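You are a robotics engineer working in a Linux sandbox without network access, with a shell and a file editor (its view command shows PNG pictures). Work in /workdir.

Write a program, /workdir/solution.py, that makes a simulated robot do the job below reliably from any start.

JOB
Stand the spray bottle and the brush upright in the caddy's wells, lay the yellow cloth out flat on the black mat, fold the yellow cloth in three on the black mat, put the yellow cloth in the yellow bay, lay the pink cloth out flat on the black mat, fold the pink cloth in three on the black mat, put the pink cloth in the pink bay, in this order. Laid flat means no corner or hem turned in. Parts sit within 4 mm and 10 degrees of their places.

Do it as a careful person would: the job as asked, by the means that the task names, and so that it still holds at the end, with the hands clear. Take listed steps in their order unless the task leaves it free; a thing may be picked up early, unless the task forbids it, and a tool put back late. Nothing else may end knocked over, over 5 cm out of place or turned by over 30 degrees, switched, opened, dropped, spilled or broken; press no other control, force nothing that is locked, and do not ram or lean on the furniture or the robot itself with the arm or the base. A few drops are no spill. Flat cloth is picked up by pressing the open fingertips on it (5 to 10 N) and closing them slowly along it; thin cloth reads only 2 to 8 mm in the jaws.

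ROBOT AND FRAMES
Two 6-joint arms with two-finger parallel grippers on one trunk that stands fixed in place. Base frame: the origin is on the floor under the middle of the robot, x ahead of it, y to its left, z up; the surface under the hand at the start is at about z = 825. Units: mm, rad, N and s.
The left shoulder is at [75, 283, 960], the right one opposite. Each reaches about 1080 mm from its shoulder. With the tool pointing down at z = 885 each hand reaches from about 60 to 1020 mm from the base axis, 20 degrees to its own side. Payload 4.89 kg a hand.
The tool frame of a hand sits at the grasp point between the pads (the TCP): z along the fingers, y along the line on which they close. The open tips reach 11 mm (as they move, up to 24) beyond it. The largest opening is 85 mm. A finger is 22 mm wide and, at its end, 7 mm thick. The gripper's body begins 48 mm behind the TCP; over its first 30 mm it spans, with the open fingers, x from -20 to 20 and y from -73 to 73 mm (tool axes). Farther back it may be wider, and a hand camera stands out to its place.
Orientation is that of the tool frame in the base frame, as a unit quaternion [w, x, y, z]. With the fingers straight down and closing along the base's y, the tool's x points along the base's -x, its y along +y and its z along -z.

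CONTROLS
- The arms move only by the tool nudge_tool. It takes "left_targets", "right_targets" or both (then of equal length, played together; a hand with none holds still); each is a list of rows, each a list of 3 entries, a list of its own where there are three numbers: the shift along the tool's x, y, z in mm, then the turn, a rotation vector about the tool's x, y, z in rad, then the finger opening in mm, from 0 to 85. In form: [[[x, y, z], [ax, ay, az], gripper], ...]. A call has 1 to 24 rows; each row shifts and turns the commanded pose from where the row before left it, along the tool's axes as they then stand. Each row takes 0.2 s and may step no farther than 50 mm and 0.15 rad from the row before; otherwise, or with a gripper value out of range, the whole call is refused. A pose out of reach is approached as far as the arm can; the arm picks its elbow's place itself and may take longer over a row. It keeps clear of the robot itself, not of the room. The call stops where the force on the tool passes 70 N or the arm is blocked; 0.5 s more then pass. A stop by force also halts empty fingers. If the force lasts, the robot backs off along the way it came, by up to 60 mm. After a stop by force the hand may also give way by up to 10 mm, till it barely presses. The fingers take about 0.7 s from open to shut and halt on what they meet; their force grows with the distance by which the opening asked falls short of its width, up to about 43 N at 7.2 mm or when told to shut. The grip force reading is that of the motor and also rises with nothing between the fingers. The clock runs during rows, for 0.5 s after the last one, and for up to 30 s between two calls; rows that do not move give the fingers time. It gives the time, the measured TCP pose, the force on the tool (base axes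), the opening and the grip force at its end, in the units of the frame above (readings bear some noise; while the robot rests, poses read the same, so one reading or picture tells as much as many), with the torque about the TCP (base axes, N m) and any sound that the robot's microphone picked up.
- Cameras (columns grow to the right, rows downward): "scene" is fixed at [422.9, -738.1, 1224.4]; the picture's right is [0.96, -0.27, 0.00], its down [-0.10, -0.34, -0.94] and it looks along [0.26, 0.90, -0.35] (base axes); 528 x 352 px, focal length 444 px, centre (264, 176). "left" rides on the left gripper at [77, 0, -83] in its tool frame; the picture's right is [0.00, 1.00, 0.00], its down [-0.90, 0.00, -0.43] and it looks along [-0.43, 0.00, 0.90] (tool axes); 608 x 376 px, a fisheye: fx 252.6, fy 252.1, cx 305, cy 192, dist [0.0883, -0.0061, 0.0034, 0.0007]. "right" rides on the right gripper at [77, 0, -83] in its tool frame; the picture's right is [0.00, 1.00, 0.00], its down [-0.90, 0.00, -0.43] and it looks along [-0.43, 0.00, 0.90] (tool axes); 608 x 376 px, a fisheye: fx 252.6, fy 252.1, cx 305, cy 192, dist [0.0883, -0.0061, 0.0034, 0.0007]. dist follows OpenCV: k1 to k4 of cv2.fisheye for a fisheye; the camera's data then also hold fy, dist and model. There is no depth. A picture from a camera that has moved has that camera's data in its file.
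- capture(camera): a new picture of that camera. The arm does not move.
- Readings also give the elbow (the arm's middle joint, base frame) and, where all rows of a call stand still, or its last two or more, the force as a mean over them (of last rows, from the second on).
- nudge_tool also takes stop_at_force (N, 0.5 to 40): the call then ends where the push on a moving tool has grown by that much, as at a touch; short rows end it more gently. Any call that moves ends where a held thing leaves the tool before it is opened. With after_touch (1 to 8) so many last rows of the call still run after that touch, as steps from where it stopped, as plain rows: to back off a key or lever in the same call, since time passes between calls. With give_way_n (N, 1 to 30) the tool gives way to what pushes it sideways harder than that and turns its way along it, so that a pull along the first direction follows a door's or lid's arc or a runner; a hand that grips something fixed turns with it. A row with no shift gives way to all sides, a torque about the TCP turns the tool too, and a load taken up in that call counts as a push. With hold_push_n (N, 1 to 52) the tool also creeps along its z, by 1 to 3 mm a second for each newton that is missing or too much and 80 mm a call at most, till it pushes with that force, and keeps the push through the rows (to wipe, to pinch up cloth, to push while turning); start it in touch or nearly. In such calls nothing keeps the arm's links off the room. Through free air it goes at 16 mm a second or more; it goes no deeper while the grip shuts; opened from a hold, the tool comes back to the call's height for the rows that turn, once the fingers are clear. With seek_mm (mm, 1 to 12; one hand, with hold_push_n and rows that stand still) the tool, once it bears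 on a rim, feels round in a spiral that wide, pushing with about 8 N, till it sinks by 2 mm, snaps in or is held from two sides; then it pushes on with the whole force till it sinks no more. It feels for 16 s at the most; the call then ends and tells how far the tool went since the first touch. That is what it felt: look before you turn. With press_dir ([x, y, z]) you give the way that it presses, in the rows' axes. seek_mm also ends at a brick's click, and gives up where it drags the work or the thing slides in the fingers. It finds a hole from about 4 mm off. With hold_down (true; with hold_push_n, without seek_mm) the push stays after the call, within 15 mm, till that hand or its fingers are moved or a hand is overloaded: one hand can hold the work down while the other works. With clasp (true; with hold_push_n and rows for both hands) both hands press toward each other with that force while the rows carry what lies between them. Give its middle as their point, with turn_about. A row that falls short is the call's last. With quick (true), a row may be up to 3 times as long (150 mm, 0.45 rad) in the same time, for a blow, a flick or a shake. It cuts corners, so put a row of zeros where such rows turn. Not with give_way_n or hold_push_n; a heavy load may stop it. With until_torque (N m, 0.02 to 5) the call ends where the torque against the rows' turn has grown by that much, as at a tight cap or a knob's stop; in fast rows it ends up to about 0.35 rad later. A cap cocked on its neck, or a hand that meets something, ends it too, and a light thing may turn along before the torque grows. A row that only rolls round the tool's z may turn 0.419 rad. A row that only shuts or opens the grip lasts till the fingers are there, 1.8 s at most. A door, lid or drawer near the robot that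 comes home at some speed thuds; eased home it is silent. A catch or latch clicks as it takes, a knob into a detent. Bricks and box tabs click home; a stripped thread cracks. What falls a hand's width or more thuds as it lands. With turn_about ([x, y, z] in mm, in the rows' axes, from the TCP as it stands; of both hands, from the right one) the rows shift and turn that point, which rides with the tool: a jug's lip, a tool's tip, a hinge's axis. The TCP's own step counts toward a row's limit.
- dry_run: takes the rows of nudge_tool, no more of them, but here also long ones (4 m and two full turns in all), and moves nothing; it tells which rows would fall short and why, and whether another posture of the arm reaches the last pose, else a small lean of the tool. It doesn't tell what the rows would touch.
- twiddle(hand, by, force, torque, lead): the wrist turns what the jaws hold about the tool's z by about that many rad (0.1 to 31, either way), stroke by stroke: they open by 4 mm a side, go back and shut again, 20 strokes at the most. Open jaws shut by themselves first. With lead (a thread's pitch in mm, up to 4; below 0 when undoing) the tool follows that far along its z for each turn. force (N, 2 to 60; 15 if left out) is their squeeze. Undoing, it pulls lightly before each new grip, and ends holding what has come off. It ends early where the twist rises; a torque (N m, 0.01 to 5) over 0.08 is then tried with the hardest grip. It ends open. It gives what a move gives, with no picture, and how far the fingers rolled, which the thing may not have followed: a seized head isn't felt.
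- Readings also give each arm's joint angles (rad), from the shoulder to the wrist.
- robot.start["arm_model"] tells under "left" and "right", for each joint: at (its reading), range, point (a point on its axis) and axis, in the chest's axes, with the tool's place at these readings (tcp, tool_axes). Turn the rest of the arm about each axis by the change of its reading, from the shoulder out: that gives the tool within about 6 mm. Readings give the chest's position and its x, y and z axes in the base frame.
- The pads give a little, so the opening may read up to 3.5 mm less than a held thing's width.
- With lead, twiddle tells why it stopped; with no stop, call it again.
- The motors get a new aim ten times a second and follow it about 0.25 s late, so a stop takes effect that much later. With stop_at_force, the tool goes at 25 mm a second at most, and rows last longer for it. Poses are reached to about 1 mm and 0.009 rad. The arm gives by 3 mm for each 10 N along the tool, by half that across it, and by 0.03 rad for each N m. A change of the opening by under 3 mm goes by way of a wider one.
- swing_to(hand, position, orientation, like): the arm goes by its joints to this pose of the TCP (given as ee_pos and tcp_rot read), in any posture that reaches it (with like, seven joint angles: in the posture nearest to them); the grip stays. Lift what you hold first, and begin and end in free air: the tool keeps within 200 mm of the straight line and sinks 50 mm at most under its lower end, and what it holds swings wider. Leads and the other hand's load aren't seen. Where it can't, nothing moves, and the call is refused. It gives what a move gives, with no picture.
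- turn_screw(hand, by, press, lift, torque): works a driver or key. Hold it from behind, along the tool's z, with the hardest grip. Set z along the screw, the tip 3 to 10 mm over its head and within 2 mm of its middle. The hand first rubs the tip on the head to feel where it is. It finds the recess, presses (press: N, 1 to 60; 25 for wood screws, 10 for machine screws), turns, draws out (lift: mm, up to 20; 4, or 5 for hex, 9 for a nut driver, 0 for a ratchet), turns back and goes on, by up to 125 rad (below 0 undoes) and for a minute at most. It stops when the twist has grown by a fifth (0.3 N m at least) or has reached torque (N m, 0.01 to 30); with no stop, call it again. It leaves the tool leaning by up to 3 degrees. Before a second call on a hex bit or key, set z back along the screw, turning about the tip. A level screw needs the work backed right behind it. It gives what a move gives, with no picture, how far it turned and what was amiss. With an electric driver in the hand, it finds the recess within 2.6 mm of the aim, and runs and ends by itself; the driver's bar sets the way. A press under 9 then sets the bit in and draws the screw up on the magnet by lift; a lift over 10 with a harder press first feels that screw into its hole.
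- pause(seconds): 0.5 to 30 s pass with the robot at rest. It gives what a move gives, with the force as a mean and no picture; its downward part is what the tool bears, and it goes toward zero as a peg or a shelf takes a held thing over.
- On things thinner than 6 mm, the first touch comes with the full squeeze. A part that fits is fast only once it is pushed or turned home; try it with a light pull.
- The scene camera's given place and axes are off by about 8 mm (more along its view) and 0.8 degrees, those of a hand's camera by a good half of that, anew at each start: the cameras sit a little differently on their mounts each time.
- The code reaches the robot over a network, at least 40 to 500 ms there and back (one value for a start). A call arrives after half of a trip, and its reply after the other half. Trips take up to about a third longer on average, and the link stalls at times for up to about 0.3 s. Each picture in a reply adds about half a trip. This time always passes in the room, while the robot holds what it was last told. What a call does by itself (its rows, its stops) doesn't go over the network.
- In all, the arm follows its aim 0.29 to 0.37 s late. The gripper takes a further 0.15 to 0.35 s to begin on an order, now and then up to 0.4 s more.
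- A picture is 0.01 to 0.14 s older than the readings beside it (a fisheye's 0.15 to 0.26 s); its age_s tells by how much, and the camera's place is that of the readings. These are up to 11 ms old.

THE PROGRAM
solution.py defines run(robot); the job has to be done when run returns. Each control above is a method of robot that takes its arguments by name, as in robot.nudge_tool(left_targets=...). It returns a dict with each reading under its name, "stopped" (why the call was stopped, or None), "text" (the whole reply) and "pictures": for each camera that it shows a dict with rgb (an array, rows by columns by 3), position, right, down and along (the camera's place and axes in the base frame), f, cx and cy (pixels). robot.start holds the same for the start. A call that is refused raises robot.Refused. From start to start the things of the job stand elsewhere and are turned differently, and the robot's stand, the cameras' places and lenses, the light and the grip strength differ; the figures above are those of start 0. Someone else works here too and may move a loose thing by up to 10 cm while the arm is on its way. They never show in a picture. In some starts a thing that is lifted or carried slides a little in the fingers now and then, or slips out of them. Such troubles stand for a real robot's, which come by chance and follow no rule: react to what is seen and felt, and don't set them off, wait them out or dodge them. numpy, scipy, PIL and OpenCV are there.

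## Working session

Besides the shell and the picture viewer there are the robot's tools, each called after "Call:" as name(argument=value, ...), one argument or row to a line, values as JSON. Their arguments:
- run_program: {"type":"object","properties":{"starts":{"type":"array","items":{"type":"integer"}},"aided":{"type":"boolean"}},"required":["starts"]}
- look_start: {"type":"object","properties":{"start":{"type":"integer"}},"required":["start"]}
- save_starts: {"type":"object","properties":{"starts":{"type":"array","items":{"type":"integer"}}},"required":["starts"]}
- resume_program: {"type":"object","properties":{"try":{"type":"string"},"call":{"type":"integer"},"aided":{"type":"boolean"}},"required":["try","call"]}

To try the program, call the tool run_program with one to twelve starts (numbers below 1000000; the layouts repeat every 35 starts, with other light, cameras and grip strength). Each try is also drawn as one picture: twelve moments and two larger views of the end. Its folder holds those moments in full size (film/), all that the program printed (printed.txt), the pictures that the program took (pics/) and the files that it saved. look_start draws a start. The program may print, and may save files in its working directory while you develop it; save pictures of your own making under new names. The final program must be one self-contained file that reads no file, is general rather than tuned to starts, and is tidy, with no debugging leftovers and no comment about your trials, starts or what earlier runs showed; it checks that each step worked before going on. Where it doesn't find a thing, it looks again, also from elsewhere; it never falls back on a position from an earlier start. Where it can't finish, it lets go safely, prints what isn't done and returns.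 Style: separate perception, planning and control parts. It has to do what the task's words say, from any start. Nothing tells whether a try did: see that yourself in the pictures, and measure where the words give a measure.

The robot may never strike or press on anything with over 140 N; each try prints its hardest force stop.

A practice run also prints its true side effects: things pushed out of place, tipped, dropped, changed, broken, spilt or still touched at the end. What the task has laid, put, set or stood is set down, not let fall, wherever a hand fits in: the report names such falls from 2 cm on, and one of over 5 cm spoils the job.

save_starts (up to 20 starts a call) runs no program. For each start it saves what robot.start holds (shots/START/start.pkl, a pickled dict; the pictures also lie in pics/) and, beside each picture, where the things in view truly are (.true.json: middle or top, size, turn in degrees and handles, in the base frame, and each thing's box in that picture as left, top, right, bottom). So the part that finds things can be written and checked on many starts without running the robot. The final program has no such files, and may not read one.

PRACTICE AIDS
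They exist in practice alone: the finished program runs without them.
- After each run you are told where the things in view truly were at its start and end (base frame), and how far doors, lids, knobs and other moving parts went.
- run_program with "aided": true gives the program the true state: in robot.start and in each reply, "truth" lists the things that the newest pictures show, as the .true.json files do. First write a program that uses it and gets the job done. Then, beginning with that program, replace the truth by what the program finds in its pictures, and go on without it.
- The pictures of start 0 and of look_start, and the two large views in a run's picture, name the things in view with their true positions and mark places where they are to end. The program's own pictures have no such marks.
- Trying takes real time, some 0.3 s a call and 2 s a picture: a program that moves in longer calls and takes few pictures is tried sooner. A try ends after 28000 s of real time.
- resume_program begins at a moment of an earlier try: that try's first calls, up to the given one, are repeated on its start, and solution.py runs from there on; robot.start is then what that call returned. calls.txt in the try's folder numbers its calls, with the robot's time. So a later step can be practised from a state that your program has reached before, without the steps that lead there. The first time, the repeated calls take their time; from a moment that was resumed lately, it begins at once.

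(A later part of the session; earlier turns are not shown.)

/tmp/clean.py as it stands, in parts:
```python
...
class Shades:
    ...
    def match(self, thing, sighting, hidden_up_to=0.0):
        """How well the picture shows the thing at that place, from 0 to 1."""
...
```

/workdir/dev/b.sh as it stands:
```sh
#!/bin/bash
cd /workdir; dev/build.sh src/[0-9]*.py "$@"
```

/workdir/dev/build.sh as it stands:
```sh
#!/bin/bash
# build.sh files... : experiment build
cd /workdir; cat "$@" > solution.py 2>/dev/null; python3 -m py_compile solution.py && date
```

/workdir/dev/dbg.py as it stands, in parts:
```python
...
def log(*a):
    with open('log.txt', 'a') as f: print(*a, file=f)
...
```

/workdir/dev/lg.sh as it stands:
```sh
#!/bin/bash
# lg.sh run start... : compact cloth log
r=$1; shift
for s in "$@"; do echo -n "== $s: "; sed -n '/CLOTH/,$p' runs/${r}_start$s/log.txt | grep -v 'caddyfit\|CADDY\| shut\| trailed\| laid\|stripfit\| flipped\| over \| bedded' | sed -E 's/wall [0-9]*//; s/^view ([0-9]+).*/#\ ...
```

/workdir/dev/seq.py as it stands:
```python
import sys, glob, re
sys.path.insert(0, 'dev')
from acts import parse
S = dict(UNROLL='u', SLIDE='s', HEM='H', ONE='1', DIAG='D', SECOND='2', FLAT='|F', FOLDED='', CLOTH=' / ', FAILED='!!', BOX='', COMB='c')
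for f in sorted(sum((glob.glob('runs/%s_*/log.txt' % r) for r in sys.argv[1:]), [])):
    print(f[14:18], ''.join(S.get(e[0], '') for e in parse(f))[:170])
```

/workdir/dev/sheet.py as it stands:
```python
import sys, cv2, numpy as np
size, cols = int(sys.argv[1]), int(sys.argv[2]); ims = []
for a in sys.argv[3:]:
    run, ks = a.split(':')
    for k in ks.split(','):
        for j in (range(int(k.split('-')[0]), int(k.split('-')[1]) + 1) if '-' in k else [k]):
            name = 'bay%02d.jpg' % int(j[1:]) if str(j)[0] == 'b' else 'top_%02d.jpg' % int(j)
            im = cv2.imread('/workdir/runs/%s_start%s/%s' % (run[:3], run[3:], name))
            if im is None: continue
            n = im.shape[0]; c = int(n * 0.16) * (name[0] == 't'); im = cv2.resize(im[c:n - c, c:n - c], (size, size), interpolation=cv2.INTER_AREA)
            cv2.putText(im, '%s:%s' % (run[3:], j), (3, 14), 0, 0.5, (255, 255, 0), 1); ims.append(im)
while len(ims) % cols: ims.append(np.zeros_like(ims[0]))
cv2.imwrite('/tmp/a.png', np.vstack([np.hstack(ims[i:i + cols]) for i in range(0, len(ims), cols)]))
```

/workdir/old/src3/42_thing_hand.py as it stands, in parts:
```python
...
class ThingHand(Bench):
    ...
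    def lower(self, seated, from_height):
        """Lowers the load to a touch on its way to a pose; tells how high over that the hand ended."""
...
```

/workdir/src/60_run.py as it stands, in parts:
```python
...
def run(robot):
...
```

```bash
cd /workdir && cat > /tmp/t.py <<'E'
_tr = trailing; _c = [0]
def trailing(*a):
    _c[0] += 1
    return 66 if _c[0] <= 2 else _tr(*a)
E
dev/b.sh dev/{dbg,e17}.py /tmp/t.py && python3 dev/fake.py 3 1 | tail -2; grep -A12 -m1 LAYBACK /tmp/f3/log.txt | cut -c1-120; dev/b.sh dev/{dbg,e17}.py; tail -8 solution.py
```

```text
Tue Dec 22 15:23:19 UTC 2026
Not done: lay out, fold and put away the pink cloth; an earlier step failed.
['3', '1'] calls 636 t 1318 [array([ -59.3, -143.9,    0. ]), array([  59.9, -143.7,    0. ])] ['FAILED the yellow cloth would not lie flat', 'FAILED it has taken too long', 'FAILED it has taken too long']
LAYBACK
view 16 area 4878 hid 0 [(80, 121, 44), (80, -121, 47), (98, -122, 45), (98, 121, 46)]
AGAIN [90.  -0.3] [ 20. 245.] 0.0 1.0 False 
OPEN [-0. -1.]
 shut t 330.89999999999975 l w5.0 r w5.0 wall 16
 pinched t 331.59999999999974 l w5.0 r w5.0 wall 16
 taut 205 t 335.7999999999997 l w5.0 r w5.0 wall 16
 laid t 339.4999999999997 l w5.0 r w5.0 wall 16
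view 17 area 4858 hid 0 [(81, 122, 39), (81, -122, 40), (99, -120, 44), (99, 122, 41)]
ONE [97. 98.] 0.39 0.0
 shut t 359.3999999999997 l w5.0 wall 17
 pinched t 360.0999999999997 l w5.0 wall 17
 trailed t 367.9999999999997 l w5.0 wall 17
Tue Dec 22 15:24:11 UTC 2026
    _s[0] += 1; t = truth(LAST.get('r', {}), J.colour + ' cloth'); b = J._bay()
    pickle.dump((view.__dict__, b.origin, b.yaw, J.colour, t), open('bay%02d.pkl' % _s[0], 'wb'))
    cv2.imwrite('bay%02d.jpg' % _s[0], view.from_above(b, square_grid((0, 0), 170, 0.7), 3.0)[0][..., ::-1])
MOST_SECONDS = 1300.0
def DEBUG_setup():
    both, one = ('yellow', 'pink') if VAR % 2 else ('pink', 'yellow')
    FORCE.extend([(both, 'flap left'), (both, 'flap right'), (both, 'weak'), (one, 'flap ' + HANDS[VAR // 2 % 2]), (one, 'weak')])
    log('PLAN', FORCE)
```

Call:
run_program(
  starts=[1191,1192,1193,1194,1195,1196,1197,1198,1199,1200,1201,1202],
  aided=true,
)

```text
start 1191: the program ran to its end; ended at 1455 s after 657 calls; force stops 0; side effects: none; picture: runs/023_start1191/film.png
truly, at the start (base frame, mm): screen spray bottle middle [706.0, 159.0, 882.0], turned 34.0 degrees; dusting brush middle [610.0, 263.0, 867.0], turned -74.0 degrees; yellow cloth middle [748.0, 250.0, 841.0]; black mat top [541.0, 42.0, 827.0], turned -135.0 degrees; yellow bay top [749.0, -93.0, 829.0], turned -45.0 degrees; pink cloth middle [935.0, 130.0, 841.0]; pink bay top [834.0, -177.0, 829.0], turned -45.0 degrees; folded blue t-shirt middle [572.0, 528.0, 771.0], turned -44.0 degrees; cleaning caddy middle [774.0, -152.0, 841.0], turned -45.0 degrees; folded blue t-shirt middle [567.0, 528.0, 750.0], turned -46.0 degrees
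truly, at the end (base frame, mm): screen spray bottle middle [630.0, -213.0, 886.0], turned 34.0 degrees; dusting brush middle [715.0, -297.0, 871.0], turned -73.0 degrees; yellow cloth middle [749.0, -92.0, 834.0]; black mat top [541.0, 42.0, 827.0], turned -135.0 degrees; yellow bay top [749.0, -93.0, 829.0], turned -45.0 degrees; pink cloth middle [536.0, 31.0, 829.0]; pink bay top [834.0, -177.0, 829.0], turned -45.0 degrees; folded blue t-shirt middle [572.0, 528.0, 771.0], turned -44.0 degrees; folded blue t-shirt middle [567.0, 528.0, 750.0], turned -46.0 degrees
truly, parts that move: screw box lid turns from 0 (shut) to 185 (open) degrees: 125.6 at the start, 125.6 to 125.6 on the way, 125.6 at the end
Not done: lay out, fold and put away the pink cloth; it has taken too long.

start 1192: the program ran to its end; ended at 1322 s after 562 calls; force stops 0; side effects: none; picture: runs/023_start1192/film.png
truly, at the start (base frame, mm): screen spray bottle middle [639.0, 230.0, 882.0], turned -74.0 degrees; dusting brush middle [819.0, 333.0, 867.0], turned -11.0 degrees; yellow cloth middle [748.0, 250.0, 841.0]; black mat top [541.0, 42.0, 827.0], turned -135.0 degrees; yellow bay top [749.0, -92.0, 829.0], turned -45.0 degrees; pink cloth middle [950.0, 84.0, 843.0]; pink bay top [834.0, -177.0, 829.0], turned -45.0 degrees; cleaning caddy middle [774.0, -152.0, 841.0], turned -45.0 degrees; folded blue t-shirt middle [572.0, 528.0, 771.0], turned -44.0 degrees; folded blue t-shirt middle [567.0, 528.0, 750.0], turned -46.0 degrees
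truly, at the end (base frame, mm): screen spray bottle middle [629.0, -212.0, 886.0], turned -114.0 degrees; dusting brush middle [714.0, -297.0, 871.0], turned -51.0 degrees; yellow cloth middle [651.0, 133.0, 837.0]; black mat top [541.0, 42.0, 827.0], turned -135.0 degrees; yellow bay top [749.0, -93.0, 829.0], turned -45.0 degrees; pink cloth middle [950.0, 84.0, 843.0]; pink bay top [834.0, -177.0, 829.0], turned -45.0 degrees; folded blue t-shirt middle [572.0, 528.0, 771.0], turned -44.0 degrees; folded blue t-shirt middle [567.0, 528.0, 750.0], turned -46.0 degrees
truly, parts that move: screw box lid turns from 0 (shut) to 185 (open) degrees: 125.6 at the start, 125.6 to 125.6 on the way, 125.6 at the end
Not done: lay out, fold and put away the yellow cloth; it has taken too long.
Not done: lay out, fold and put away the pink cloth; an earlier step failed.

start 1193: the program ran to its end; ended at 1248 s after 622 calls; force stops 0; side effects: none; picture: runs/023_start1193/film.png
truly, at the start (base frame, mm): screen spray bottle middle [646.0, 226.0, 882.0], turned 84.0 degrees; dusting brush middle [802.0, 296.0, 867.0], turned -33.0 degrees; yellow cloth middle [748.0, 250.0, 841.0]; black mat top [541.0, 42.0, 827.0], turned -135.0 degrees; yellow bay top [749.0, -93.0, 829.0], turned -45.0 degrees; pink cloth middle [914.0, 121.0, 842.0]; pink bay top [834.0, -177.0, 829.0], turned -45.0 degrees; cleaning caddy middle [774.0, -152.0, 841.0], turned -45.0 degrees; folded blue t-shirt middle [572.0, 528.0, 771.0], turned -44.0 degrees; folded blue t-shirt middle [567.0, 528.0, 750.0], turned -46.0 degrees
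truly, at the end (base frame, mm): screen spray bottle middle [631.0, -215.0, 886.0], turned 43.0 degrees; dusting brush middle [715.0, -298.0, 871.0], turned 7.0 degrees; yellow cloth middle [749.0, -90.0, 839.0]; black mat top [541.0, 42.0, 827.0], turned -135.0 degrees; yellow bay top [749.0, -94.0, 829.0], turned -45.0 degrees; pink cloth middle [831.0, -176.0, 833.0]; pink bay top [834.0, -178.0, 829.0], turned -45.0 degrees; folded blue t-shirt middle [572.0, 528.0, 771.0], turned -44.0 degrees; folded blue t-shirt middle [567.0, 528.0, 750.0], turned -46.0 degrees
truly, parts that move: screw box lid turns from 0 (shut) to 185 (open) degrees: 125.6 at the start, 125.6 to 125.6 on the way, 125.6 at the end
Both things stand in their wells and both cloths lie folded in their bays.

start 1194: the program ran to its end; ended at 1344 s after 615 calls; force stops 0; side effects: none; picture: runs/023_start1194/film.png
truly, at the start (base frame, mm): screen spray bottle middle [579.0, 284.0, 882.0], turned -67.0 degrees; dusting brush middle [690.0, 179.0, 867.0], turned -81.0 degrees; yellow cloth middle [748.0, 250.0, 841.0]; black mat top [541.0, 42.0, 827.0], turned -135.0 degrees; yellow bay top [749.0, -93.0, 829.0], turned -45.0 degrees; pink cloth middle [897.0, 98.0, 841.0]; pink bay top [834.0, -177.0, 829.0], turned -45.0 degrees; cleaning caddy middle [774.0, -152.0, 841.0], turned -45.0 degrees; folded blue t-shirt middle [572.0, 528.0, 771.0], turned -44.0 degrees; folded blue t-shirt middle [567.0, 528.0, 750.0], turned -46.0 degrees
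truly, at the end (base frame, mm): screen spray bottle middle [633.0, -212.0, 886.0], turned -67.0 degrees; dusting brush middle [717.0, -296.0, 871.0], turned -130.0 degrees; yellow cloth middle [764.0, -105.0, 837.0]; black mat top [541.0, 42.0, 827.0], turned -135.0 degrees; yellow bay top [751.0, -92.0, 829.0], turned -45.0 degrees; pink cloth middle [622.0, 131.0, 839.0]; pink bay top [836.0, -176.0, 829.0], turned -45.0 degrees; folded blue t-shirt middle [572.0, 528.0, 771.0], turned -44.0 degrees; folded blue t-shirt middle [567.0, 528.0, 750.0], turned -46.0 degrees
truly, parts that move: screw box lid turns from 0 (shut) to 185 (open) degrees: 125.6 at the start, 125.6 to 125.6 on the way, 125.6 at the end
Not done: lay out, fold and put away the pink cloth; it has taken too long.

start 1195: the program ran to its end; ended at 1162 s after 505 calls; force stops 0; side effects: none; picture: runs/023_start1195/film.png
truly, at the start (base frame, mm): screen spray bottle middle [716.0, 141.0, 882.0], turned 107.0 degrees; dusting brush middle [675.0, 360.0, 867.0], turned -29.0 degrees; yellow cloth middle [748.0, 250.0, 841.0]; black mat top [541.0, 42.0, 827.0], turned -135.0 degrees; yellow bay top [749.0, -93.0, 829.0], turned -45.0 degrees; pink cloth middle [889.0, 95.0, 842.0]; pink bay top [834.0, -177.0, 829.0], turned -45.0 degrees; folded blue t-shirt middle [572.0, 528.0, 771.0], turned -44.0 degrees; folded blue t-shirt middle [567.0, 528.0, 750.0], turned -46.0 degrees; cleaning caddy middle [774.0, -152.0, 841.0], turned -45.0 degrees
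truly, at the end (base frame, mm): screen spray bottle middle [630.0, -213.0, 886.0], turned 108.0 degrees; dusting brush middle [714.0, -297.0, 871.0], turned -27.0 degrees; yellow cloth middle [750.0, -92.0, 835.0]; black mat top [541.0, 42.0, 827.0], turned -135.0 degrees; yellow bay top [749.0, -93.0, 829.0], turned -45.0 degrees; pink cloth middle [834.0, -177.0, 835.0]; pink bay top [834.0, -178.0, 829.0], turned -45.0 degrees; folded blue t-shirt middle [572.0, 528.0, 771.0], turned -44.0 degrees; folded blue t-shirt middle [567.0, 528.0, 750.0], turned -46.0 degrees
truly, parts that move: screw box lid turns from 0 (shut) to 185 (open) degrees: 125.6 at the start, 125.6 to 125.6 on the way, 125.6 at the end
Both things stand in their wells and both cloths lie folded in their bays.

start 1196: the program ran to its end; ended at 1075 s after 525 calls; force stops 0; side effects: none; picture: runs/023_start1196/film.png
truly, at the start (base frame, mm): screen spray bottle middle [649.0, 225.0, 882.0], turned -46.0 degrees; dusting brush middle [602.0, 289.0, 867.0], turned -69.0 degrees; yellow cloth middle [748.0, 250.0, 841.0]; black mat top [541.0, 42.0, 827.0], turned -135.0 degrees; yellow bay top [749.0, -93.0, 829.0], turned -45.0 degrees; pink cloth middle [923.0, 137.0, 842.0]; pink bay top [834.0, -177.0, 829.0], turned -45.0 degrees; folded blue t-shirt middle [572.0, 528.0, 771.0], turned -44.0 degrees; folded blue t-shirt middle [567.0, 528.0, 750.0], turned -46.0 degrees
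truly, at the end (base frame, mm): screen spray bottle middle [629.0, -213.0, 886.0], turned -96.0 degrees; dusting brush middle [715.0, -297.0, 871.0], turned -68.0 degrees; yellow cloth middle [747.0, -90.0, 834.0]; black mat top [541.0, 42.0, 827.0], turned -135.0 degrees; yellow bay top [749.0, -93.0, 829.0], turned -45.0 degrees; pink cloth middle [835.0, -181.0, 834.0]; pink bay top [834.0, -178.0, 829.0], turned -45.0 degrees; folded blue t-shirt middle [572.0, 528.0, 771.0], turned -44.0 degrees; folded blue t-shirt middle [567.0, 528.0, 750.0], turned -46.0 degrees
truly, parts that move: screw box lid turns from 0 (shut) to 185 (open) degrees: 125.6 at the start, 125.6 to 125.6 on the way, 125.6 at the end
Both things stand in their wells and both cloths lie folded in their bays.

start 1197: the program ran to its end; ended at 1330 s after 586 calls; force stops 0; side effects: none; picture: runs/023_start1197/film.png
truly, at the start (base frame, mm): screen spray bottle middle [775.0, 413.0, 882.0], turned -171.0 degrees; dusting brush middle [800.0, 310.0, 867.0], turned -35.0 degrees; yellow cloth middle [748.0, 250.0, 841.0]; black mat top [541.0, 42.0, 827.0], turned -135.0 degrees; yellow bay top [749.0, -93.0, 829.0], turned -45.0 degrees; pink cloth middle [907.0, 97.0, 846.0]; pink bay top [834.0, -177.0, 829.0], turned -45.0 degrees; folded blue t-shirt middle [572.0, 528.0, 771.0], turned -44.0 degrees; orange t-shirt middle [342.0, 894.0, 742.0]; folded blue t-shirt middle [567.0, 528.0, 750.0], turned -46.0 degrees
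truly, at the end (base frame, mm): screen spray bottle middle [630.0, -213.0, 886.0], turned -170.0 degrees; dusting brush middle [714.0, -298.0, 871.0], turned -15.0 degrees; yellow cloth middle [744.0, -92.0, 839.0]; black mat top [541.0, 42.0, 827.0], turned -135.0 degrees; yellow bay top [749.0, -93.0, 829.0], turned -45.0 degrees; pink cloth middle [645.0, 164.0, 836.0]; pink bay top [834.0, -178.0, 829.0], turned -45.0 degrees; folded blue t-shirt middle [572.0, 528.0, 771.0], turned -44.0 degrees; folded blue t-shirt middle [567.0, 528.0, 750.0], turned -46.0 degrees
truly, parts that move: screw box lid turns from 0 (shut) to 185 (open) degrees: 125.6 at the start, 125.6 to 125.6 on the way, 125.6 at the end
Not done: lay out, fold and put away the pink cloth; it has taken too long.

start 1198: the program ran to its end; ended at 1385 s after 552 calls; force stops 0; side effects: none; picture: runs/023_start1198/film.png
truly, at the start (base frame, mm): screen spray bottle middle [658.0, 239.0, 882.0], turned -46.0 degrees; dusting brush middle [815.0, 319.0, 867.0], turned -63.0 degrees; yellow cloth middle [748.0, 250.0, 841.0]; black mat top [541.0, 42.0, 827.0], turned -135.0 degrees; yellow bay top [749.0, -92.0, 829.0], turned -45.0 degrees; pink cloth middle [952.0, 128.0, 843.0]; pink bay top [834.0, -177.0, 829.0], turned -45.0 degrees; cleaning caddy middle [774.0, -152.0, 841.0], turned -45.0 degrees; folded blue t-shirt middle [572.0, 528.0, 771.0], turned -44.0 degrees; folded blue t-shirt middle [567.0, 528.0, 750.0], turned -46.0 degrees
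truly, at the end (base frame, mm): screen spray bottle middle [630.0, -213.0, 886.0], turned -33.0 degrees; dusting brush middle [714.0, -297.0, 871.0], turned -104.0 degrees; yellow cloth middle [764.0, -96.0, 838.0]; black mat top [541.0, 42.0, 827.0], turned -135.0 degrees; yellow bay top [749.0, -92.0, 829.0], turned -45.0 degrees; pink cloth middle [831.0, -175.0, 837.0]; pink bay top [834.0, -177.0, 829.0], turned -45.0 degrees; folded blue t-shirt middle [572.0, 528.0, 771.0], turned -44.0 degrees; folded blue t-shirt middle [567.0, 528.0, 750.0], turned -46.0 degrees
truly, parts that move: screw box lid turns from 0 (shut) to 185 (open) degrees: 125.6 at the start, 125.6 to 125.6 on the way, 125.6 at the end
Both things stand in their wells and both cloths lie folded in their bays.

start 1199: the program ran to its end; ended at 1319 s after 626 calls; force stops 0; side effects: none; picture: runs/023_start1199/film.png
truly, at the start (base frame, mm): screen spray bottle middle [709.0, 161.0, 882.0], turned 96.0 degrees; dusting brush middle [638.0, 284.0, 867.0], turned -43.0 degrees; yellow cloth middle [748.0, 250.0, 841.0]; black mat top [541.0, 42.0, 827.0], turned -135.0 degrees; yellow bay top [749.0, -92.0, 829.0], turned -45.0 degrees; pink cloth middle [907.0, 78.0, 843.0]; pink bay top [834.0, -177.0, 829.0], turned -45.0 degrees; cleaning caddy middle [774.0, -152.0, 841.0], turned -45.0 degrees
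truly, at the end (base frame, mm): screen spray bottle middle [630.0, -213.0, 886.0], turned 96.0 degrees; dusting brush middle [714.0, -297.0, 871.0], turned 38.0 degrees; yellow cloth middle [748.0, -96.0, 836.0]; black mat top [541.0, 42.0, 827.0], turned -135.0 degrees; yellow bay top [749.0, -92.0, 829.0], turned -45.0 degrees; pink cloth middle [550.0, 32.0, 830.0]; pink bay top [834.0, -177.0, 829.0], turned -45.0 degrees; folded blue t-shirt middle [572.0, 528.0, 771.0], turned -44.0 degrees; folded blue t-shirt middle [567.0, 528.0, 750.0], turned -46.0 degrees
truly, parts that move: screw box lid turns from 0 (shut) to 185 (open) degrees: 125.6 at the start, 125.6 to 125.6 on the way, 125.6 at the end
Not done: lay out, fold and put away the pink cloth; it has taken too long.

start 1200: the program ran to its end; ended at 1054 s after 525 calls; force stops 0; side effects: none; picture: runs/023_start1200/film.png
truly, at the start (base frame, mm): screen spray bottle middle [623.0, 281.0, 882.0], turned 24.0 degrees; dusting brush middle [829.0, 317.0, 867.0], turned -17.0 degrees; yellow cloth middle [748.0, 250.0, 841.0]; black mat top [541.0, 42.0, 827.0], turned -135.0 degrees; yellow bay top [749.0, -92.0, 829.0], turned -45.0 degrees; pink cloth middle [931.0, 79.0, 844.0]; pink bay top [834.0, -177.0, 829.0], turned -45.0 degrees; cleaning caddy middle [774.0, -152.0, 841.0], turned -45.0 degrees; folded blue t-shirt middle [572.0, 528.0, 771.0], turned -44.0 degrees; folded blue t-shirt middle [567.0, 528.0, 750.0], turned -46.0 degrees
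truly, at the end (base frame, mm): screen spray bottle middle [629.0, -213.0, 886.0], turned 5.0 degrees; dusting brush middle [715.0, -297.0, 871.0], turned -17.0 degrees; yellow cloth middle [746.0, -88.0, 835.0]; black mat top [541.0, 42.0, 827.0], turned -135.0 degrees; yellow bay top [749.0, -93.0, 829.0], turned -45.0 degrees; pink cloth middle [842.0, -180.0, 837.0]; pink bay top [834.0, -177.0, 829.0], turned -45.0 degrees; folded blue t-shirt middle [572.0, 528.0, 771.0], turned -44.0 degrees; folded blue t-shirt middle [567.0, 528.0, 750.0], turned -46.0 degrees
truly, parts that move: screw box lid turns from 0 (shut) to 185 (open) degrees: 125.6 at the start, 125.6 to 125.6 on the way, 125.6 at the end
Both things stand in their wells and both cloths lie folded in their bays.

start 1201: the program ran to its end; ended at 1329 s after 559 calls; force stops 0; side effects: none; picture: runs/023_start1201/film.png
truly, at the start (base frame, mm): screen spray bottle middle [637.0, 267.0, 882.0], turned 76.0 degrees; dusting brush middle [776.0, 317.0, 867.0], turned -39.0 degrees; yellow cloth middle [784.0, 215.0, 841.0]; black mat top [576.0, 6.0, 827.0], turned -135.0 degrees; yellow bay top [784.0, -128.0, 829.0], turned -45.0 degrees; pink cloth middle [978.0, 82.0, 842.0]; pink bay top [869.0, -213.0, 829.0], turned -45.0 degrees; folded blue t-shirt middle [607.0, 493.0, 771.0], turned -44.0 degrees; folded blue t-shirt middle [602.0, 493.0, 750.0], turned -46.0 degrees; cleaning caddy middle [810.0, -187.0, 841.0], turned -45.0 degrees
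truly, at the end (base frame, mm): screen spray bottle middle [664.0, -247.0, 886.0], turned 81.0 degrees; dusting brush middle [748.0, -332.0, 871.0], turned -39.0 degrees; yellow cloth middle [781.0, -126.0, 835.0]; black mat top [576.0, 6.0, 827.0], turned -135.0 degrees; yellow bay top [784.0, -128.0, 829.0], turned -45.0 degrees; pink cloth middle [549.0, -35.0, 837.0]; pink bay top [869.0, -213.0, 829.0], turned -45.0 degrees; folded blue t-shirt middle [607.0, 493.0, 771.0], turned -44.0 degrees; folded blue t-shirt middle [602.0, 493.0, 750.0], turned -46.0 degrees
truly, parts that move: screw box lid turns from 0 (shut) to 185 (open) degrees: 125.6 at the start, 125.6 to 125.6 on the way, 125.6 at the end
Not done: lay out, fold and put away the pink cloth; it has taken too long.

start 1202: the program ran to its end; ended at 588 s after 272 calls; force stops 0; side effects: none; picture: runs/023_start1202/film.png
truly, at the start (base frame, mm): screen spray bottle middle [668.0, 297.0, 882.0], turned -61.0 degrees; dusting brush middle [678.0, 365.0, 867.0], turned -37.0 degrees; yellow cloth middle [784.0, 286.0, 841.0]; black mat top [576.0, 77.0, 827.0], turned -135.0 degrees; yellow bay top [784.0, -57.0, 829.0], turned -45.0 degrees; pink cloth middle [970.0, 125.0, 843.0]; pink bay top [869.0, -142.0, 829.0], turned -45.0 degrees; cleaning caddy middle [810.0, -117.0, 841.0], turned -45.0 degrees
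truly, at the end (base frame, mm): screen spray bottle middle [665.0, -178.0, 886.0], turned -132.0 degrees; dusting brush middle [750.0, -262.0, 871.0], turned -47.0 degrees; yellow cloth middle [791.0, -64.0, 839.0]; black mat top [576.0, 77.0, 827.0], turned -135.0 degrees; yellow bay top [784.0, -57.0, 829.0], turned -45.0 degrees; pink cloth middle [867.0, -141.0, 833.0]; pink bay top [869.0, -142.0, 829.0], turned -45.0 degrees; folded blue t-shirt middle [607.0, 563.0, 771.0], turned -44.0 degrees; folded blue t-shirt middle [602.0, 564.0, 750.0], turned -46.0 degrees
truly, parts that move: screw box lid turns from 0 (shut) to 185 (open) degrees: 125.6 at the start, 125.6 to 125.6 on the way, 125.6 at the end
Both things stand in their wells and both cloths lie folded in their bays.
```

```bash
cd /workdir && python3 dev/seq.py 023; for d in runs/023_*; do echo -n "${d#runs/}: "; grep -E -A2 "^STRIP|^AGAIN|^HANG|^FORCED|^CLOTH|^INBAY|^OPEN|^FETCH \[" $d/log.txt | grep -E "^CLOTH|STRIP|AGAIN|HANG|FORCED|pinched|LAYBACK|INBAY|OPEN|FETCH" | sed -E 's/wall.*//; s/^INBAY.*(True|False) TRUE (\[[^]]*\]).*/BAY \1\2/; s/TRUE.*//; s/ t [0-9.]+//; s/ +/ /g; s/FORCED flap (.).*/f\1/; s/FORCED weak/wk/; s/^ pinched//; s/AGAIN \[[^]]*\]/AG/' | tr '\n' ';'; echo; done
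```

```text
1191  / 1DD2HH1D2Hsuuss|FHH1D21D2uss|Fsus|F / 1D2ss|F!! / !! / !!
1192  / 1D2sssHssusssHDD21D2uu111D211D2121111111!! / !! / !!
1193  / 1D2HHss|F1DD2H1D2sss|F / 1D2sss|F122Hsus|F
1194  / 1D2ss|F / 1D2uccsHssuss|F1DD2sssssu1DD2uucc1DD21!! / !! / !!
1195  / 11D2Hss|FHussss|F / 1D2suuH12ssuss|F
1196  / 1D2Hsss|FH11D2H11D2Hucssc|F / 1D2|F
1197  / 1D2HssuHs|F121D2H121D2sss|F / 1D2HH1121!! / !! / !!
1198  / 1D2sss|F / 1D2D2ssssssHuss|FHH12sHs|FHs|F
1199  / 1D2ss|F / 1D211D2HsusscsH|F1D2HssusssHsuusssHssssusHH!! / !! / !!
1200  / 1D2ssssssHussss|F / 12Hss|F1D21D2sss|F
1201  / 1D2s|F / 1D2HHss|F12111111111D2!! / !! / !!
1202  / 1D2s|F / 1D2sss|F
023_start1191: CLOTH yellow;fl;fr;STRIP; l w2.0 r w1.9 ;wk;HANG [76. 76.] ;LAYBACK;AG [109. 251.] -7.7 5.7 False ;OPEN [-0. -1.]; l w0.0 r w2.3 ;STRIP; l w9.1 r w3.9 ;HANG [60. 6.] ;LAYBACK;AG [ 91. 250.] 3.7 19.2 False ;OPEN [-0. -1.]; l w3.0 r w2.3 ;STRIP; l w3.1 r w12.4 ;HANG [-4. 10.] ;BAY True[-0.6 -0.8 5. ];CLOTH pink;fr;STRIP; l w10.9 r w2.7 ;HANG [68. 42.] ;LAYBACK;AG [ 87. 251.] -1.3 5.6 True ;STRIP; l w2.9 r w2.1 ;wk;HANG [ 0. 70.] ;LAYBACK;AG [ 85. 248.] 4.9 11.7 False ;OPEN [-0. -1.]; l w2.3 r w3.1 ;CLOTH pink;CLOTH pink;
023_start1192: CLOTH yellow;CLOTH yellow;CLOTH yellow;
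023_start1193: CLOTH yellow;fl;fr;STRIP; l w2.3 r w4.4 ;wk;HANG [50. 4.] ;LAYBACK;AG [ 93. 255.] 7.3 11.8 False ;OPEN [-0. -1.]; l w2.2 r w3.5 ;STRIP; l w3.6 r w6.3 ;HANG [-2. 10.] ;BAY True[-4.9 2.2 11. ];BAY True[-2.2 3. 10. ];CLOTH pink;fl;STRIP; l w1.9 r w3.0 ;wk;HANG [76. -6.] ;LAYBACK;AG [102. 253.] 11.5 20.9 False ;OPEN [-0. -1.]; l w5.9 r w2.7 ;STRIP; l w3.7 r w4.1 ;HANG [ 12. -12.] ;BAY True[-6.9 -1.6 7. ];BAY True[-4. -0.6 4. ];BAY True[-2.6 3.1 10. ];BAY True[-4.4 -0.3 4. ];
023_start1194: CLOTH yellow;fl;STRIP; l w8.6 r w5.8 ;HANG [18. 4.] ;BAY True[ 8.6 -0.2 11. ];CLOTH pink;fl;fr;STRIP; l w2.2 r w1.9 ;wk;HANG [18. 34.] ;BAY False[-18.3 14.4 10. ];BAY False[-22.1 12.4 10. ];BAY False[-22.8 14.2 10. ];FETCH [365. -7.]; r w2.4 ;CLOTH pink;CLOTH pink;
023_start1195: CLOTH yellow;fr;STRIP; l w3.5 r w8.4 ;HANG [-22. 64.] ;LAYBACK;AG [ 96. 238.] -18.0 15.8 False ;OPEN [-0. -1.]; l w1.6 r w0.0 ;STRIP; l w3.3 r w3.6 ;HANG [-8. 2.] ;BAY True[-0.7 -2.3 8. ];BAY True[-1.1 1.8 6. ];CLOTH pink;fl;fr;STRIP; l w2.4 r w0.0 ;AG [ 88. 257.] 15.4 4.9 True ;STRIP; l w2.7 r w3.0 ;HANG [4. 2.] ;BAY True[-0.1 0.6 7. ];BAY True[-1.4 0.5 6. ];BAY True[-0.9 1.3 6. ];BAY True[-1.4 0.6 6. ];
023_start1196: CLOTH yellow;fl;fr;STRIP; l w2.7 r w4.1 ;HANG [62. -2.] ;LAYBACK;AG [ 89. 256.] 5.3 19.7 False ;OPEN [-0. -1.]; l w3.0 r w4.2 ;STRIP; l w3.4 r w3.9 ;HANG [2. 6.] ;BAY True[-4.2 3.5 7. ];BAY True[-2.6 2.2 5. ];CLOTH pink;fl;STRIP; l w6.8 r w3.0 ;HANG [26. -6.] ;BAY True[ 6.7 -0.8 5. ];BAY True[3.7 0. 5. ];BAY True[-2.1 1.7 5. ];BAY True[3.5 0.4 5. ];
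023_start1197: CLOTH yellow;fl;fr;STRIP; l w4.3 r w1.9 ;wk;HANG [ 4. 74.] ;LAYBACK;AG [ 89. 253.] -10.7 15.9 False ;OPEN [-0. -1.]; l w3.4 r w1.9 ;STRIP; l w4.4 r w3.2 ;HANG [ 4. -10.] ;BAY True[-4. -3.4 10. ];CLOTH pink;CLOTH pink;CLOTH pink;
023_start1198: CLOTH yellow;fl;fr;STRIP; l w8.0 r w1.9 ;wk;HANG [22. 40.] ;BAY True[21.2 4.6 14. ];BAY True[19.6 6.8 10. ];BAY True[16.3 7.4 10. ];CLOTH pink;fl;STRIP; l w1.3 r w2.9 ;wk;HANG [78. -8.] ;LAYBACK;AG [ 91. 258.] 5.3 16.6 False ;OPEN [-0. -1.]; l w3.1 r w2.4 ;OPEN False;STRIP; l w4.1 r w6.1 ;HANG [-4. -8.] ;BAY True[-4.1 -1.5 8. ];BAY True[16.1 7.7 10. ];BAY True[13.3 7.5 9. ];BAY True[-4.4 -1.4 8. ];
023_start1199: CLOTH yellow;fl;STRIP; l w2.9 r w3.7 ;HANG [54. 0.] ;LAYBACK;AG [ 84. 255.] 10.0 10.6 True ;STRIP; l w9.2 r w3.9 ;HANG [-6. 2.] ;BAY True[ 2.3 -4.4 8. ];BAY True[ 2. -3. 7.];CLOTH pink;OPEN [-0. -1.]; l w2.3 r w1.5 ;CLOTH pink;CLOTH pink;
023_start1200: CLOTH yellow;fr;STRIP; l w3.2 r w2.5 ;HANG [-0. 78.] ;LAYBACK;AG [ 90. 252.] -6.4 9.7 True ;STRIP; l w2.7 r w2.8 ;HANG [14. 20.] ;BAY True[-3.3 -0.5 7. ];BAY True[-5.6 1.5 6. ];CLOTH pink;OPEN [-0. -1.]; l w6.0 r w0.0 ;fl;fr;STRIP; l w6.6 r w2.3 ;wk;HANG [18. 40.] ;BAY True[20.9 7.4 12. ];BAY True[17.1 7. 10. ];BAY True[10.8 4.8 7. ];BAY True[-5.5 1.2 6. ];BAY True[10.4 4.4 7. ];BAY True[7.1 4.1 8. ];
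023_start1201: CLOTH yellow;fl;fr;STRIP; l w2.9 r w2.3 ;wk;HANG [56. 40.] ;LAYBACK;AG [ 80. 254.] -7.2 6.1 True ;STRIP; l w2.2 r w3.2 ;AG [ 81. 254.] -15.2 5.7 True ;STRIP; l w4.3 r w3.3 ;HANG [-10. 8.] ;BAY True[-0.7 3. 7. ];BAY True[-2.2 -0.2 6. ];CLOTH pink;fl;STRIP; l w2.1 r w4.4 ;wk;HANG [ 84. -16.] ;LAYBACK;AG [ 87. 255.] 6.6 20.0 False ;OPEN [-0. -1.]; l w2.7 r w2.7 ;CLOTH pink;CLOTH pink;
023_start1202: CLOTH yellow;fl;STRIP; l w7.8 r w3.8 ;HANG [16. 6.] ;BAY True[ 8.7 -0.6 10. ];CLOTH pink;fl;fr;STRIP; l w4.3 r w3.2 ;HANG [-4. 14.] ;BAY True[ 9.8 -1.7 8. ];BAY True[-3.4 -1.7 4. ];BAY True[ 8.5 -0.4 10. ];BAY True[-3.1 -1.7 4. ];
```

```bash
cd /workdir && python3 - <<'E'
import glob,re,subprocess
args=[]
for d in sorted(glob.glob('runs/023_*')):
    last=None; L=open(d+'/log.txt').read().split('\n')
    for i,l in enumerate(L):
        if l.startswith('view'): last=int(l.split()[1])
        if l.startswith('AGAIN'): args.append('%s%s:%d'%(d[5:8],d[-4:],last))
subprocess.run(['python3','dev/sheet.py','260','6']+args)
E
```

```text
(no output)
```

View /tmp/a.png

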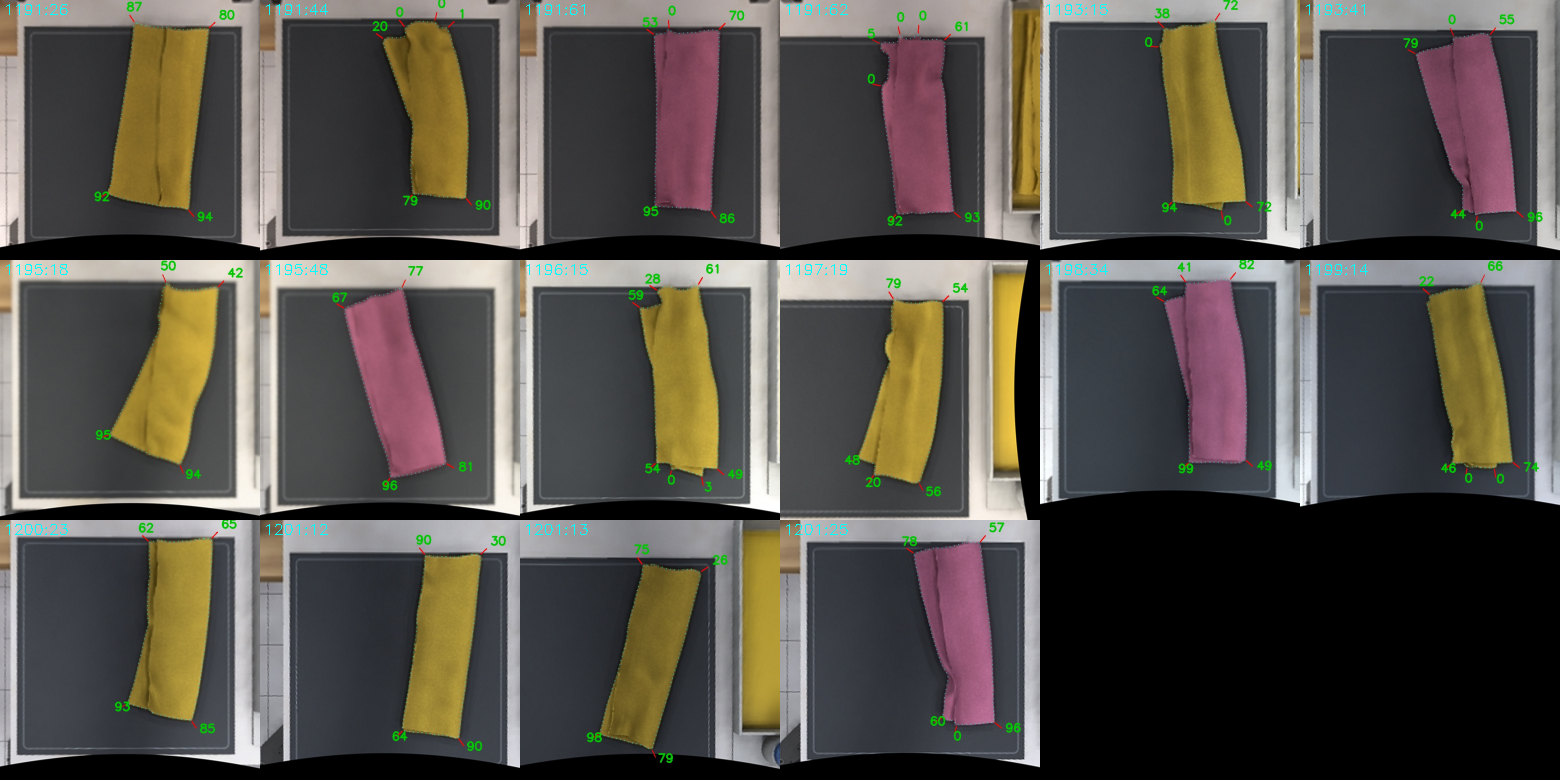

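```bash
cd /workdir && W=120 dev/lg.sh 023 1192 | tr ';' '\n' | sed -E 's/TRUE.*//' | grep -v "^ strip\|^ inwell" | tr '\n' ';'; python3 dev/sheet.py 200 8 0231192:5-52
```

```text
== 1192: CLOTH yellow;#5;ONE 0.64 0.0;p 2.7 ;#6;#7;DIAG 0.7 d 237 [-1 -0] QQ 0.0;p 2.7 ;T249;#8;SECOND 0.81 d 194 [1 0] PP 0.0;p 2.9 ;T207;#9;B[4 -6 2 2][80 60 52 97] m9.5 c283 .889 ;SL;#10;B[-5 -5 -2 3][90 69 42 95] m12.9 c0 .881 ;SL;#11;B[-3 -1 8 4][93 68 64 97] m8.3 c0 .895 ;SL;#12;B[-6 -3 0 4][86 68 58 97] m9.5 c0 .868 ;HEM 0.97 [110 102] 0.58] [0 1] PP;p 1.5 2.1 ;T184;#13;B[-1 -4 27 7][97 82 22 80] m19.7 c242 .876 ;SL;#14;B[1 -11 30 2][92 92 28 96] m22.7 c384 .906 ;SL;#15;B[-1 -10 30 2][97 96 8 93] m23.4 c457 .903 ;UNROLL 1 1 True;#16;#17;B[-10 4 4 11][63 95 75 91] m10.9 c268 .915 ;SL;#18;B[-7 6 2 8][83 96 87 88] m7.8 c88 .941 ;SL;#19;B[-6 6 4 4][89 95 72 98] m5.6 c0 .966 ;SL;#20;HEM 0.97 [113 103] 0.68] [0 1] PP; !! SHORT stopped in row 2 right hand: the held thing left the tool; the commanded pose is now the measured one 'left' [;stopped in row 2 right hand: the held thing left the tool; the commanded pose is now the measured one;p 1.8 0.1 ;RETRY right 0.07 1;p 0.0 ;#22;DIAG 0.62 d 244 [-1 -0] QQ 0.0;p 4.5 ;T249;#23;#24;DIAG 0.48 d 244 [-1 -0] QQ 0.0;p 3.1 ;T250;#25;SECOND -0.05 d 170 [1 0] PP 0.0;p 4.1 ;T177;#26;ONE 0.67 0.0;p 1.9 ;#27;DIAG 0.81 d 237 [-1 -0] QQ 0.0;p 4.5 ;T251;#28;SECOND -0.0 d 171 [1 0] PP 0.0;p 1.8 ;T186;#29;B[3 17 9 23][87 2 88 13] m17.6 c589 .957 ;UNROLL 1 -1 True;#30;B[6 0 13 15][87 14 26 11] m15.8 c374 .931 ;UNROLL -1 1 True;#31;B[7 0 11 12][89 12 17 16] m11.3 c326 .913 ;ONE 0.89 0.0;p 0.6 ;RETRY left 0.55 1;p 2.4 ;#33;#34;#35;#36;ONE 0.0 0.0;p 3.1 ;#37;ONE 0.58 0.0;p 3.1 ;#38;DIAG 0.59 d 264 [-1 -0] QQ 0.0;p 2.5 ;T250;#39;SECOND -0.03 d 233 [-0 -1] QP 0.0;p 2.2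 ;T187;#40;ONE 0.25 0.0;p 2.8 ;#41;ONE 0.53 0.0;p 2.5 ;#42;#43;#44;DIAG 0.84 d 194 [-1 -0] QQ 0.0;p 6.6 ;T199;#45;SECOND 0.58 d 203 [-0 -1] QP 0.0;p 7.2 ;T186;#46;ONE 0.58 0.0;p 2.8 ;#47;#48;#49;SECOND 0.67 d 201 [-1 -0] PP 0.0;p 3.4 ;T209;#50;#51;ONE 0.0 0.0;p 2.7 ;#52;ONE 0.25 0.0;p 1.9 ;#53;ONE 0.43 0.0;p 3.6 ;#54;ONE 0.4 0.0;p 3.3 ;#55;ONE 0.33 0.0;p 12.0 ;#56;ONE 0.3 0.0;p 2.5 ;#57;ONE 0.3 0.0;p 3.1 ;FAILED it has taken too long;CLOTH yellow;FAILED it has taken too long;CLOTH yellow;FAILED it has taken too long;PASS t 1321.1 ;END t 1322.2 ;;
```

View /tmp/a.png

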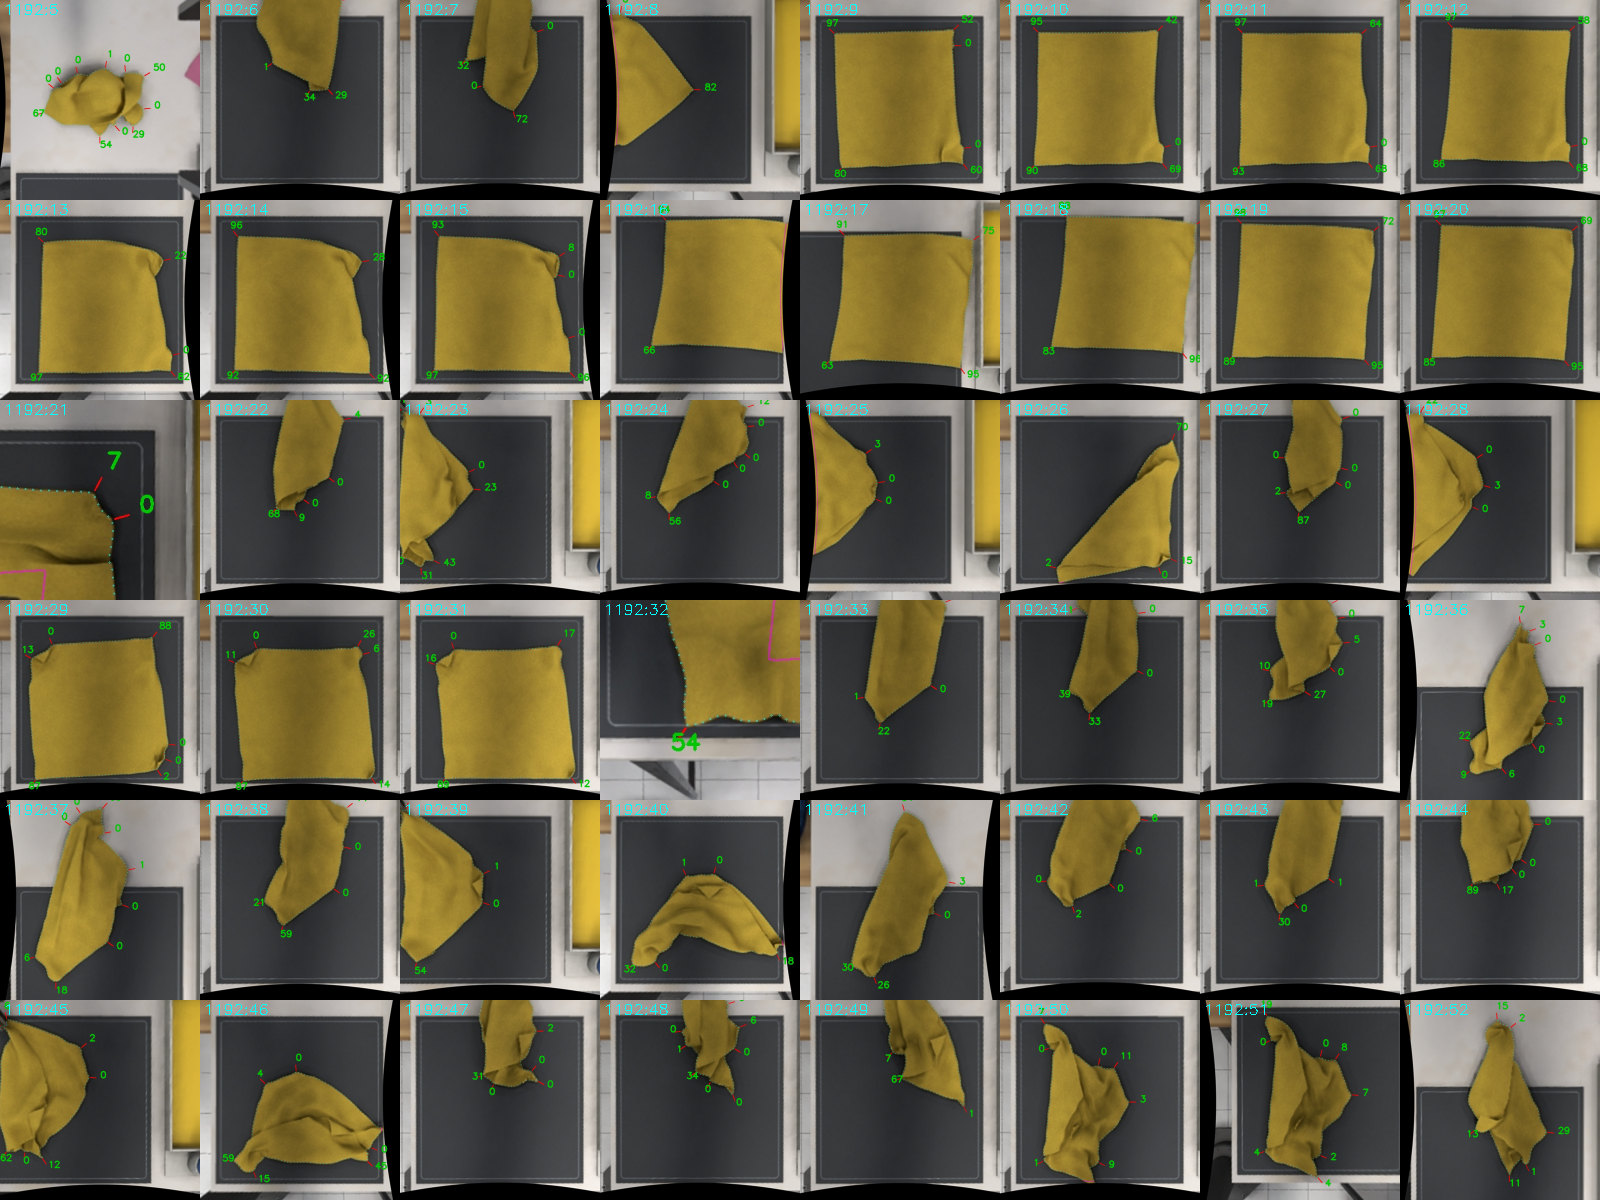

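```bash
cd /workdir && cat > dev/smooth.py <<'E'
import glob,re,sys
for d in sorted(sum((glob.glob('runs/%s_*'%r) for r in sys.argv[1:]),[])):
    L=open(d+'/log.txt').read().split('\n'); cur=[]; n=a=0; fresh=False
    for l in L:
        if l.startswith('view'): n=int(l.split()[1]); a=float(l.split()[3])/246**2; fresh=True
        m=re.match(r'BOX \[(.*?)\] \[(.*?)\] (\S+) \[(.*?)\] \[(.*?)\] (\S+) cr (\d+) A (\S+)',l)
        if m:
            if not cur: first=n
            cur.append('%.0f/%.0f%s'%(float(m[8])*100,float(m[6]),'b'*sum(int(t)<25 for t in m[5].split(',')))); fresh=False
        elif cur and l[:4] in('SLID','UNRO','COMB'): cur[-1]+=' '+l[0].lower()
        elif cur and l[:3] in ('FLA','HEM','ONE','FAI'):
            if fresh: cur.append('%.0f'%(a*100))
            if l[:3]!='FLA' or len(cur)>4 or 'None' not in l: print(d[5:8]+d[-4:]+':%d-%d'%(first,n),' '.join(cur),'->',l[:3], '' if l[:3]!='FLA' else l[5:12])
            cur=[]
E
python3 dev/smooth.py 022 023
```

```text
0221180:31-37 89/21b s 94/15 s 94/13 s 94/11 s 93/11 s 95/12 s 95 -> HEM 
0221180:38-43 93/20b s 98/10 s 98/11 s 95/7 s 96/7 s 101/3 -> FLA None t 
0221181:14-18 97/15 s 100/8 s 100/6 s 100/8b u 100/11b -> HEM 
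0221183:19-25 90/11 s 89/11 s 89/20 s 89/16 s 91/20 s 95/23 s 93 -> HEM 
0221183:26-32 94/24 s 88/10b u 89/8 s 97/11 s 96/21 s 96/11 s 97 -> HEM 
0221183:34-36 94/16b u 94/17b u 94/17b -> HEM 
0221183:57-63 96/17b u 92/9 s 94/9b u 93/8 s 95/6 s 98/8 s 99 -> ONE 
0221186:8-14 92/14b s 94/14 s 94/12 s 95/14 s 94/10 s 95/6 s 97 -> HEM 
0221187:36-44 95/11b u 91/10 s 94/12 s 96/10 s 97/8 s 99/6 s 99 -> FLA None t 
0221190:17-19 90/23b s 94/14b u 84/11b -> ONE 
0231191:18-23 93/9b s 97/6bb u 96/8b u 95/9 s 99/5 s 100/4 -> FLA None t 
0231192:9-12 89/10 s 88/13 s 90/8 s 87/10 -> HEM 
0231192:13-20 88/20b s 91/23 s 90/23b u 92/11 s 94/8 s 97/6 s 97 -> HEM 
0231192:29-31 96/18bb u 93/16bb u 91/11bbb -> ONE 
0231194:19-27 96/28b u 90/15b c 91/13b c 91/16b s 93/15b -> HEM 
0231194:28-34 97/12 s 100/9 s 100/9b u 94/9 s 95/10 s 99/4 -> FLA None t 
0231194:42-48 98/15 s 100/9 s 100/8 s 100/8 s 100/7 s 100/8b u 97 -> ONE 
0231194:53-57 97/15bb u 93/9b u 92/11bb c 93/11bb c 92/11bb -> ONE 
0231194:62-62 95/28bbb -> ONE 
0231195:20-25 95/17b u 94/9 s 96/7 s 97/6 s 98/6 s 100/4 -> FLA None t 
0231195:32-35 92/17b s 94/15b u 89/12b u 89/12b -> HEM 
0231195:40-45 90/22 s 95/13 s 95/15b u 94/14 s 96/8 s 101/4 -> FLA None t 
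0231196:28-33 97/10b u 95/9b c 94/8 s 99/7 s 99/7b c 99/3 -> FLA None t 
0231197:9-13 98/17 s 97/8 s 97/17b u 87/11 -> HEM 
0231198:21-27 88/24 s 93/15 s 93/14 s 95/14 s 95/13 s 93/10 s 94 -> HEM 
0231198:42-43 88/35 s 86/24 -> HEM 
0231199:29-35 96/21 s 92/11b u 91/19 s 92/12 s 92/10b c 93/9 s 93 -> HEM 
0231199:45-51 92/33 s 88/25 s 90/30b u 91/9 s 93/6 s 95/14 s 95 -> HEM 
0231199:52-58 89/25b s 94/23bb u 93/22b u 92/7 s 93/9 s 97/14 s 97 -> HEM 
0231199:59-65 92/22 s 97/10 s 98/12 s 97/11 s 97/14b u 91/10 s 94 -> HEM 
0231200:8-14 91/20b s 94/15 s 95/9 s 95/9 s 95/9 s 97/9 s 97 -> HEM 
0231200:15-20 94/13b u 94/7 s 95/10 s 97/10 s 98/4 s 98/3 -> FLA None t 
```

```bash
cd /workdir && python3 dev/sheet.py 228 7 0221180:31-37 0221186:8-14 0231198:21-27 0231200:8-14 0231194:42-48
```

```text
(no output)
```

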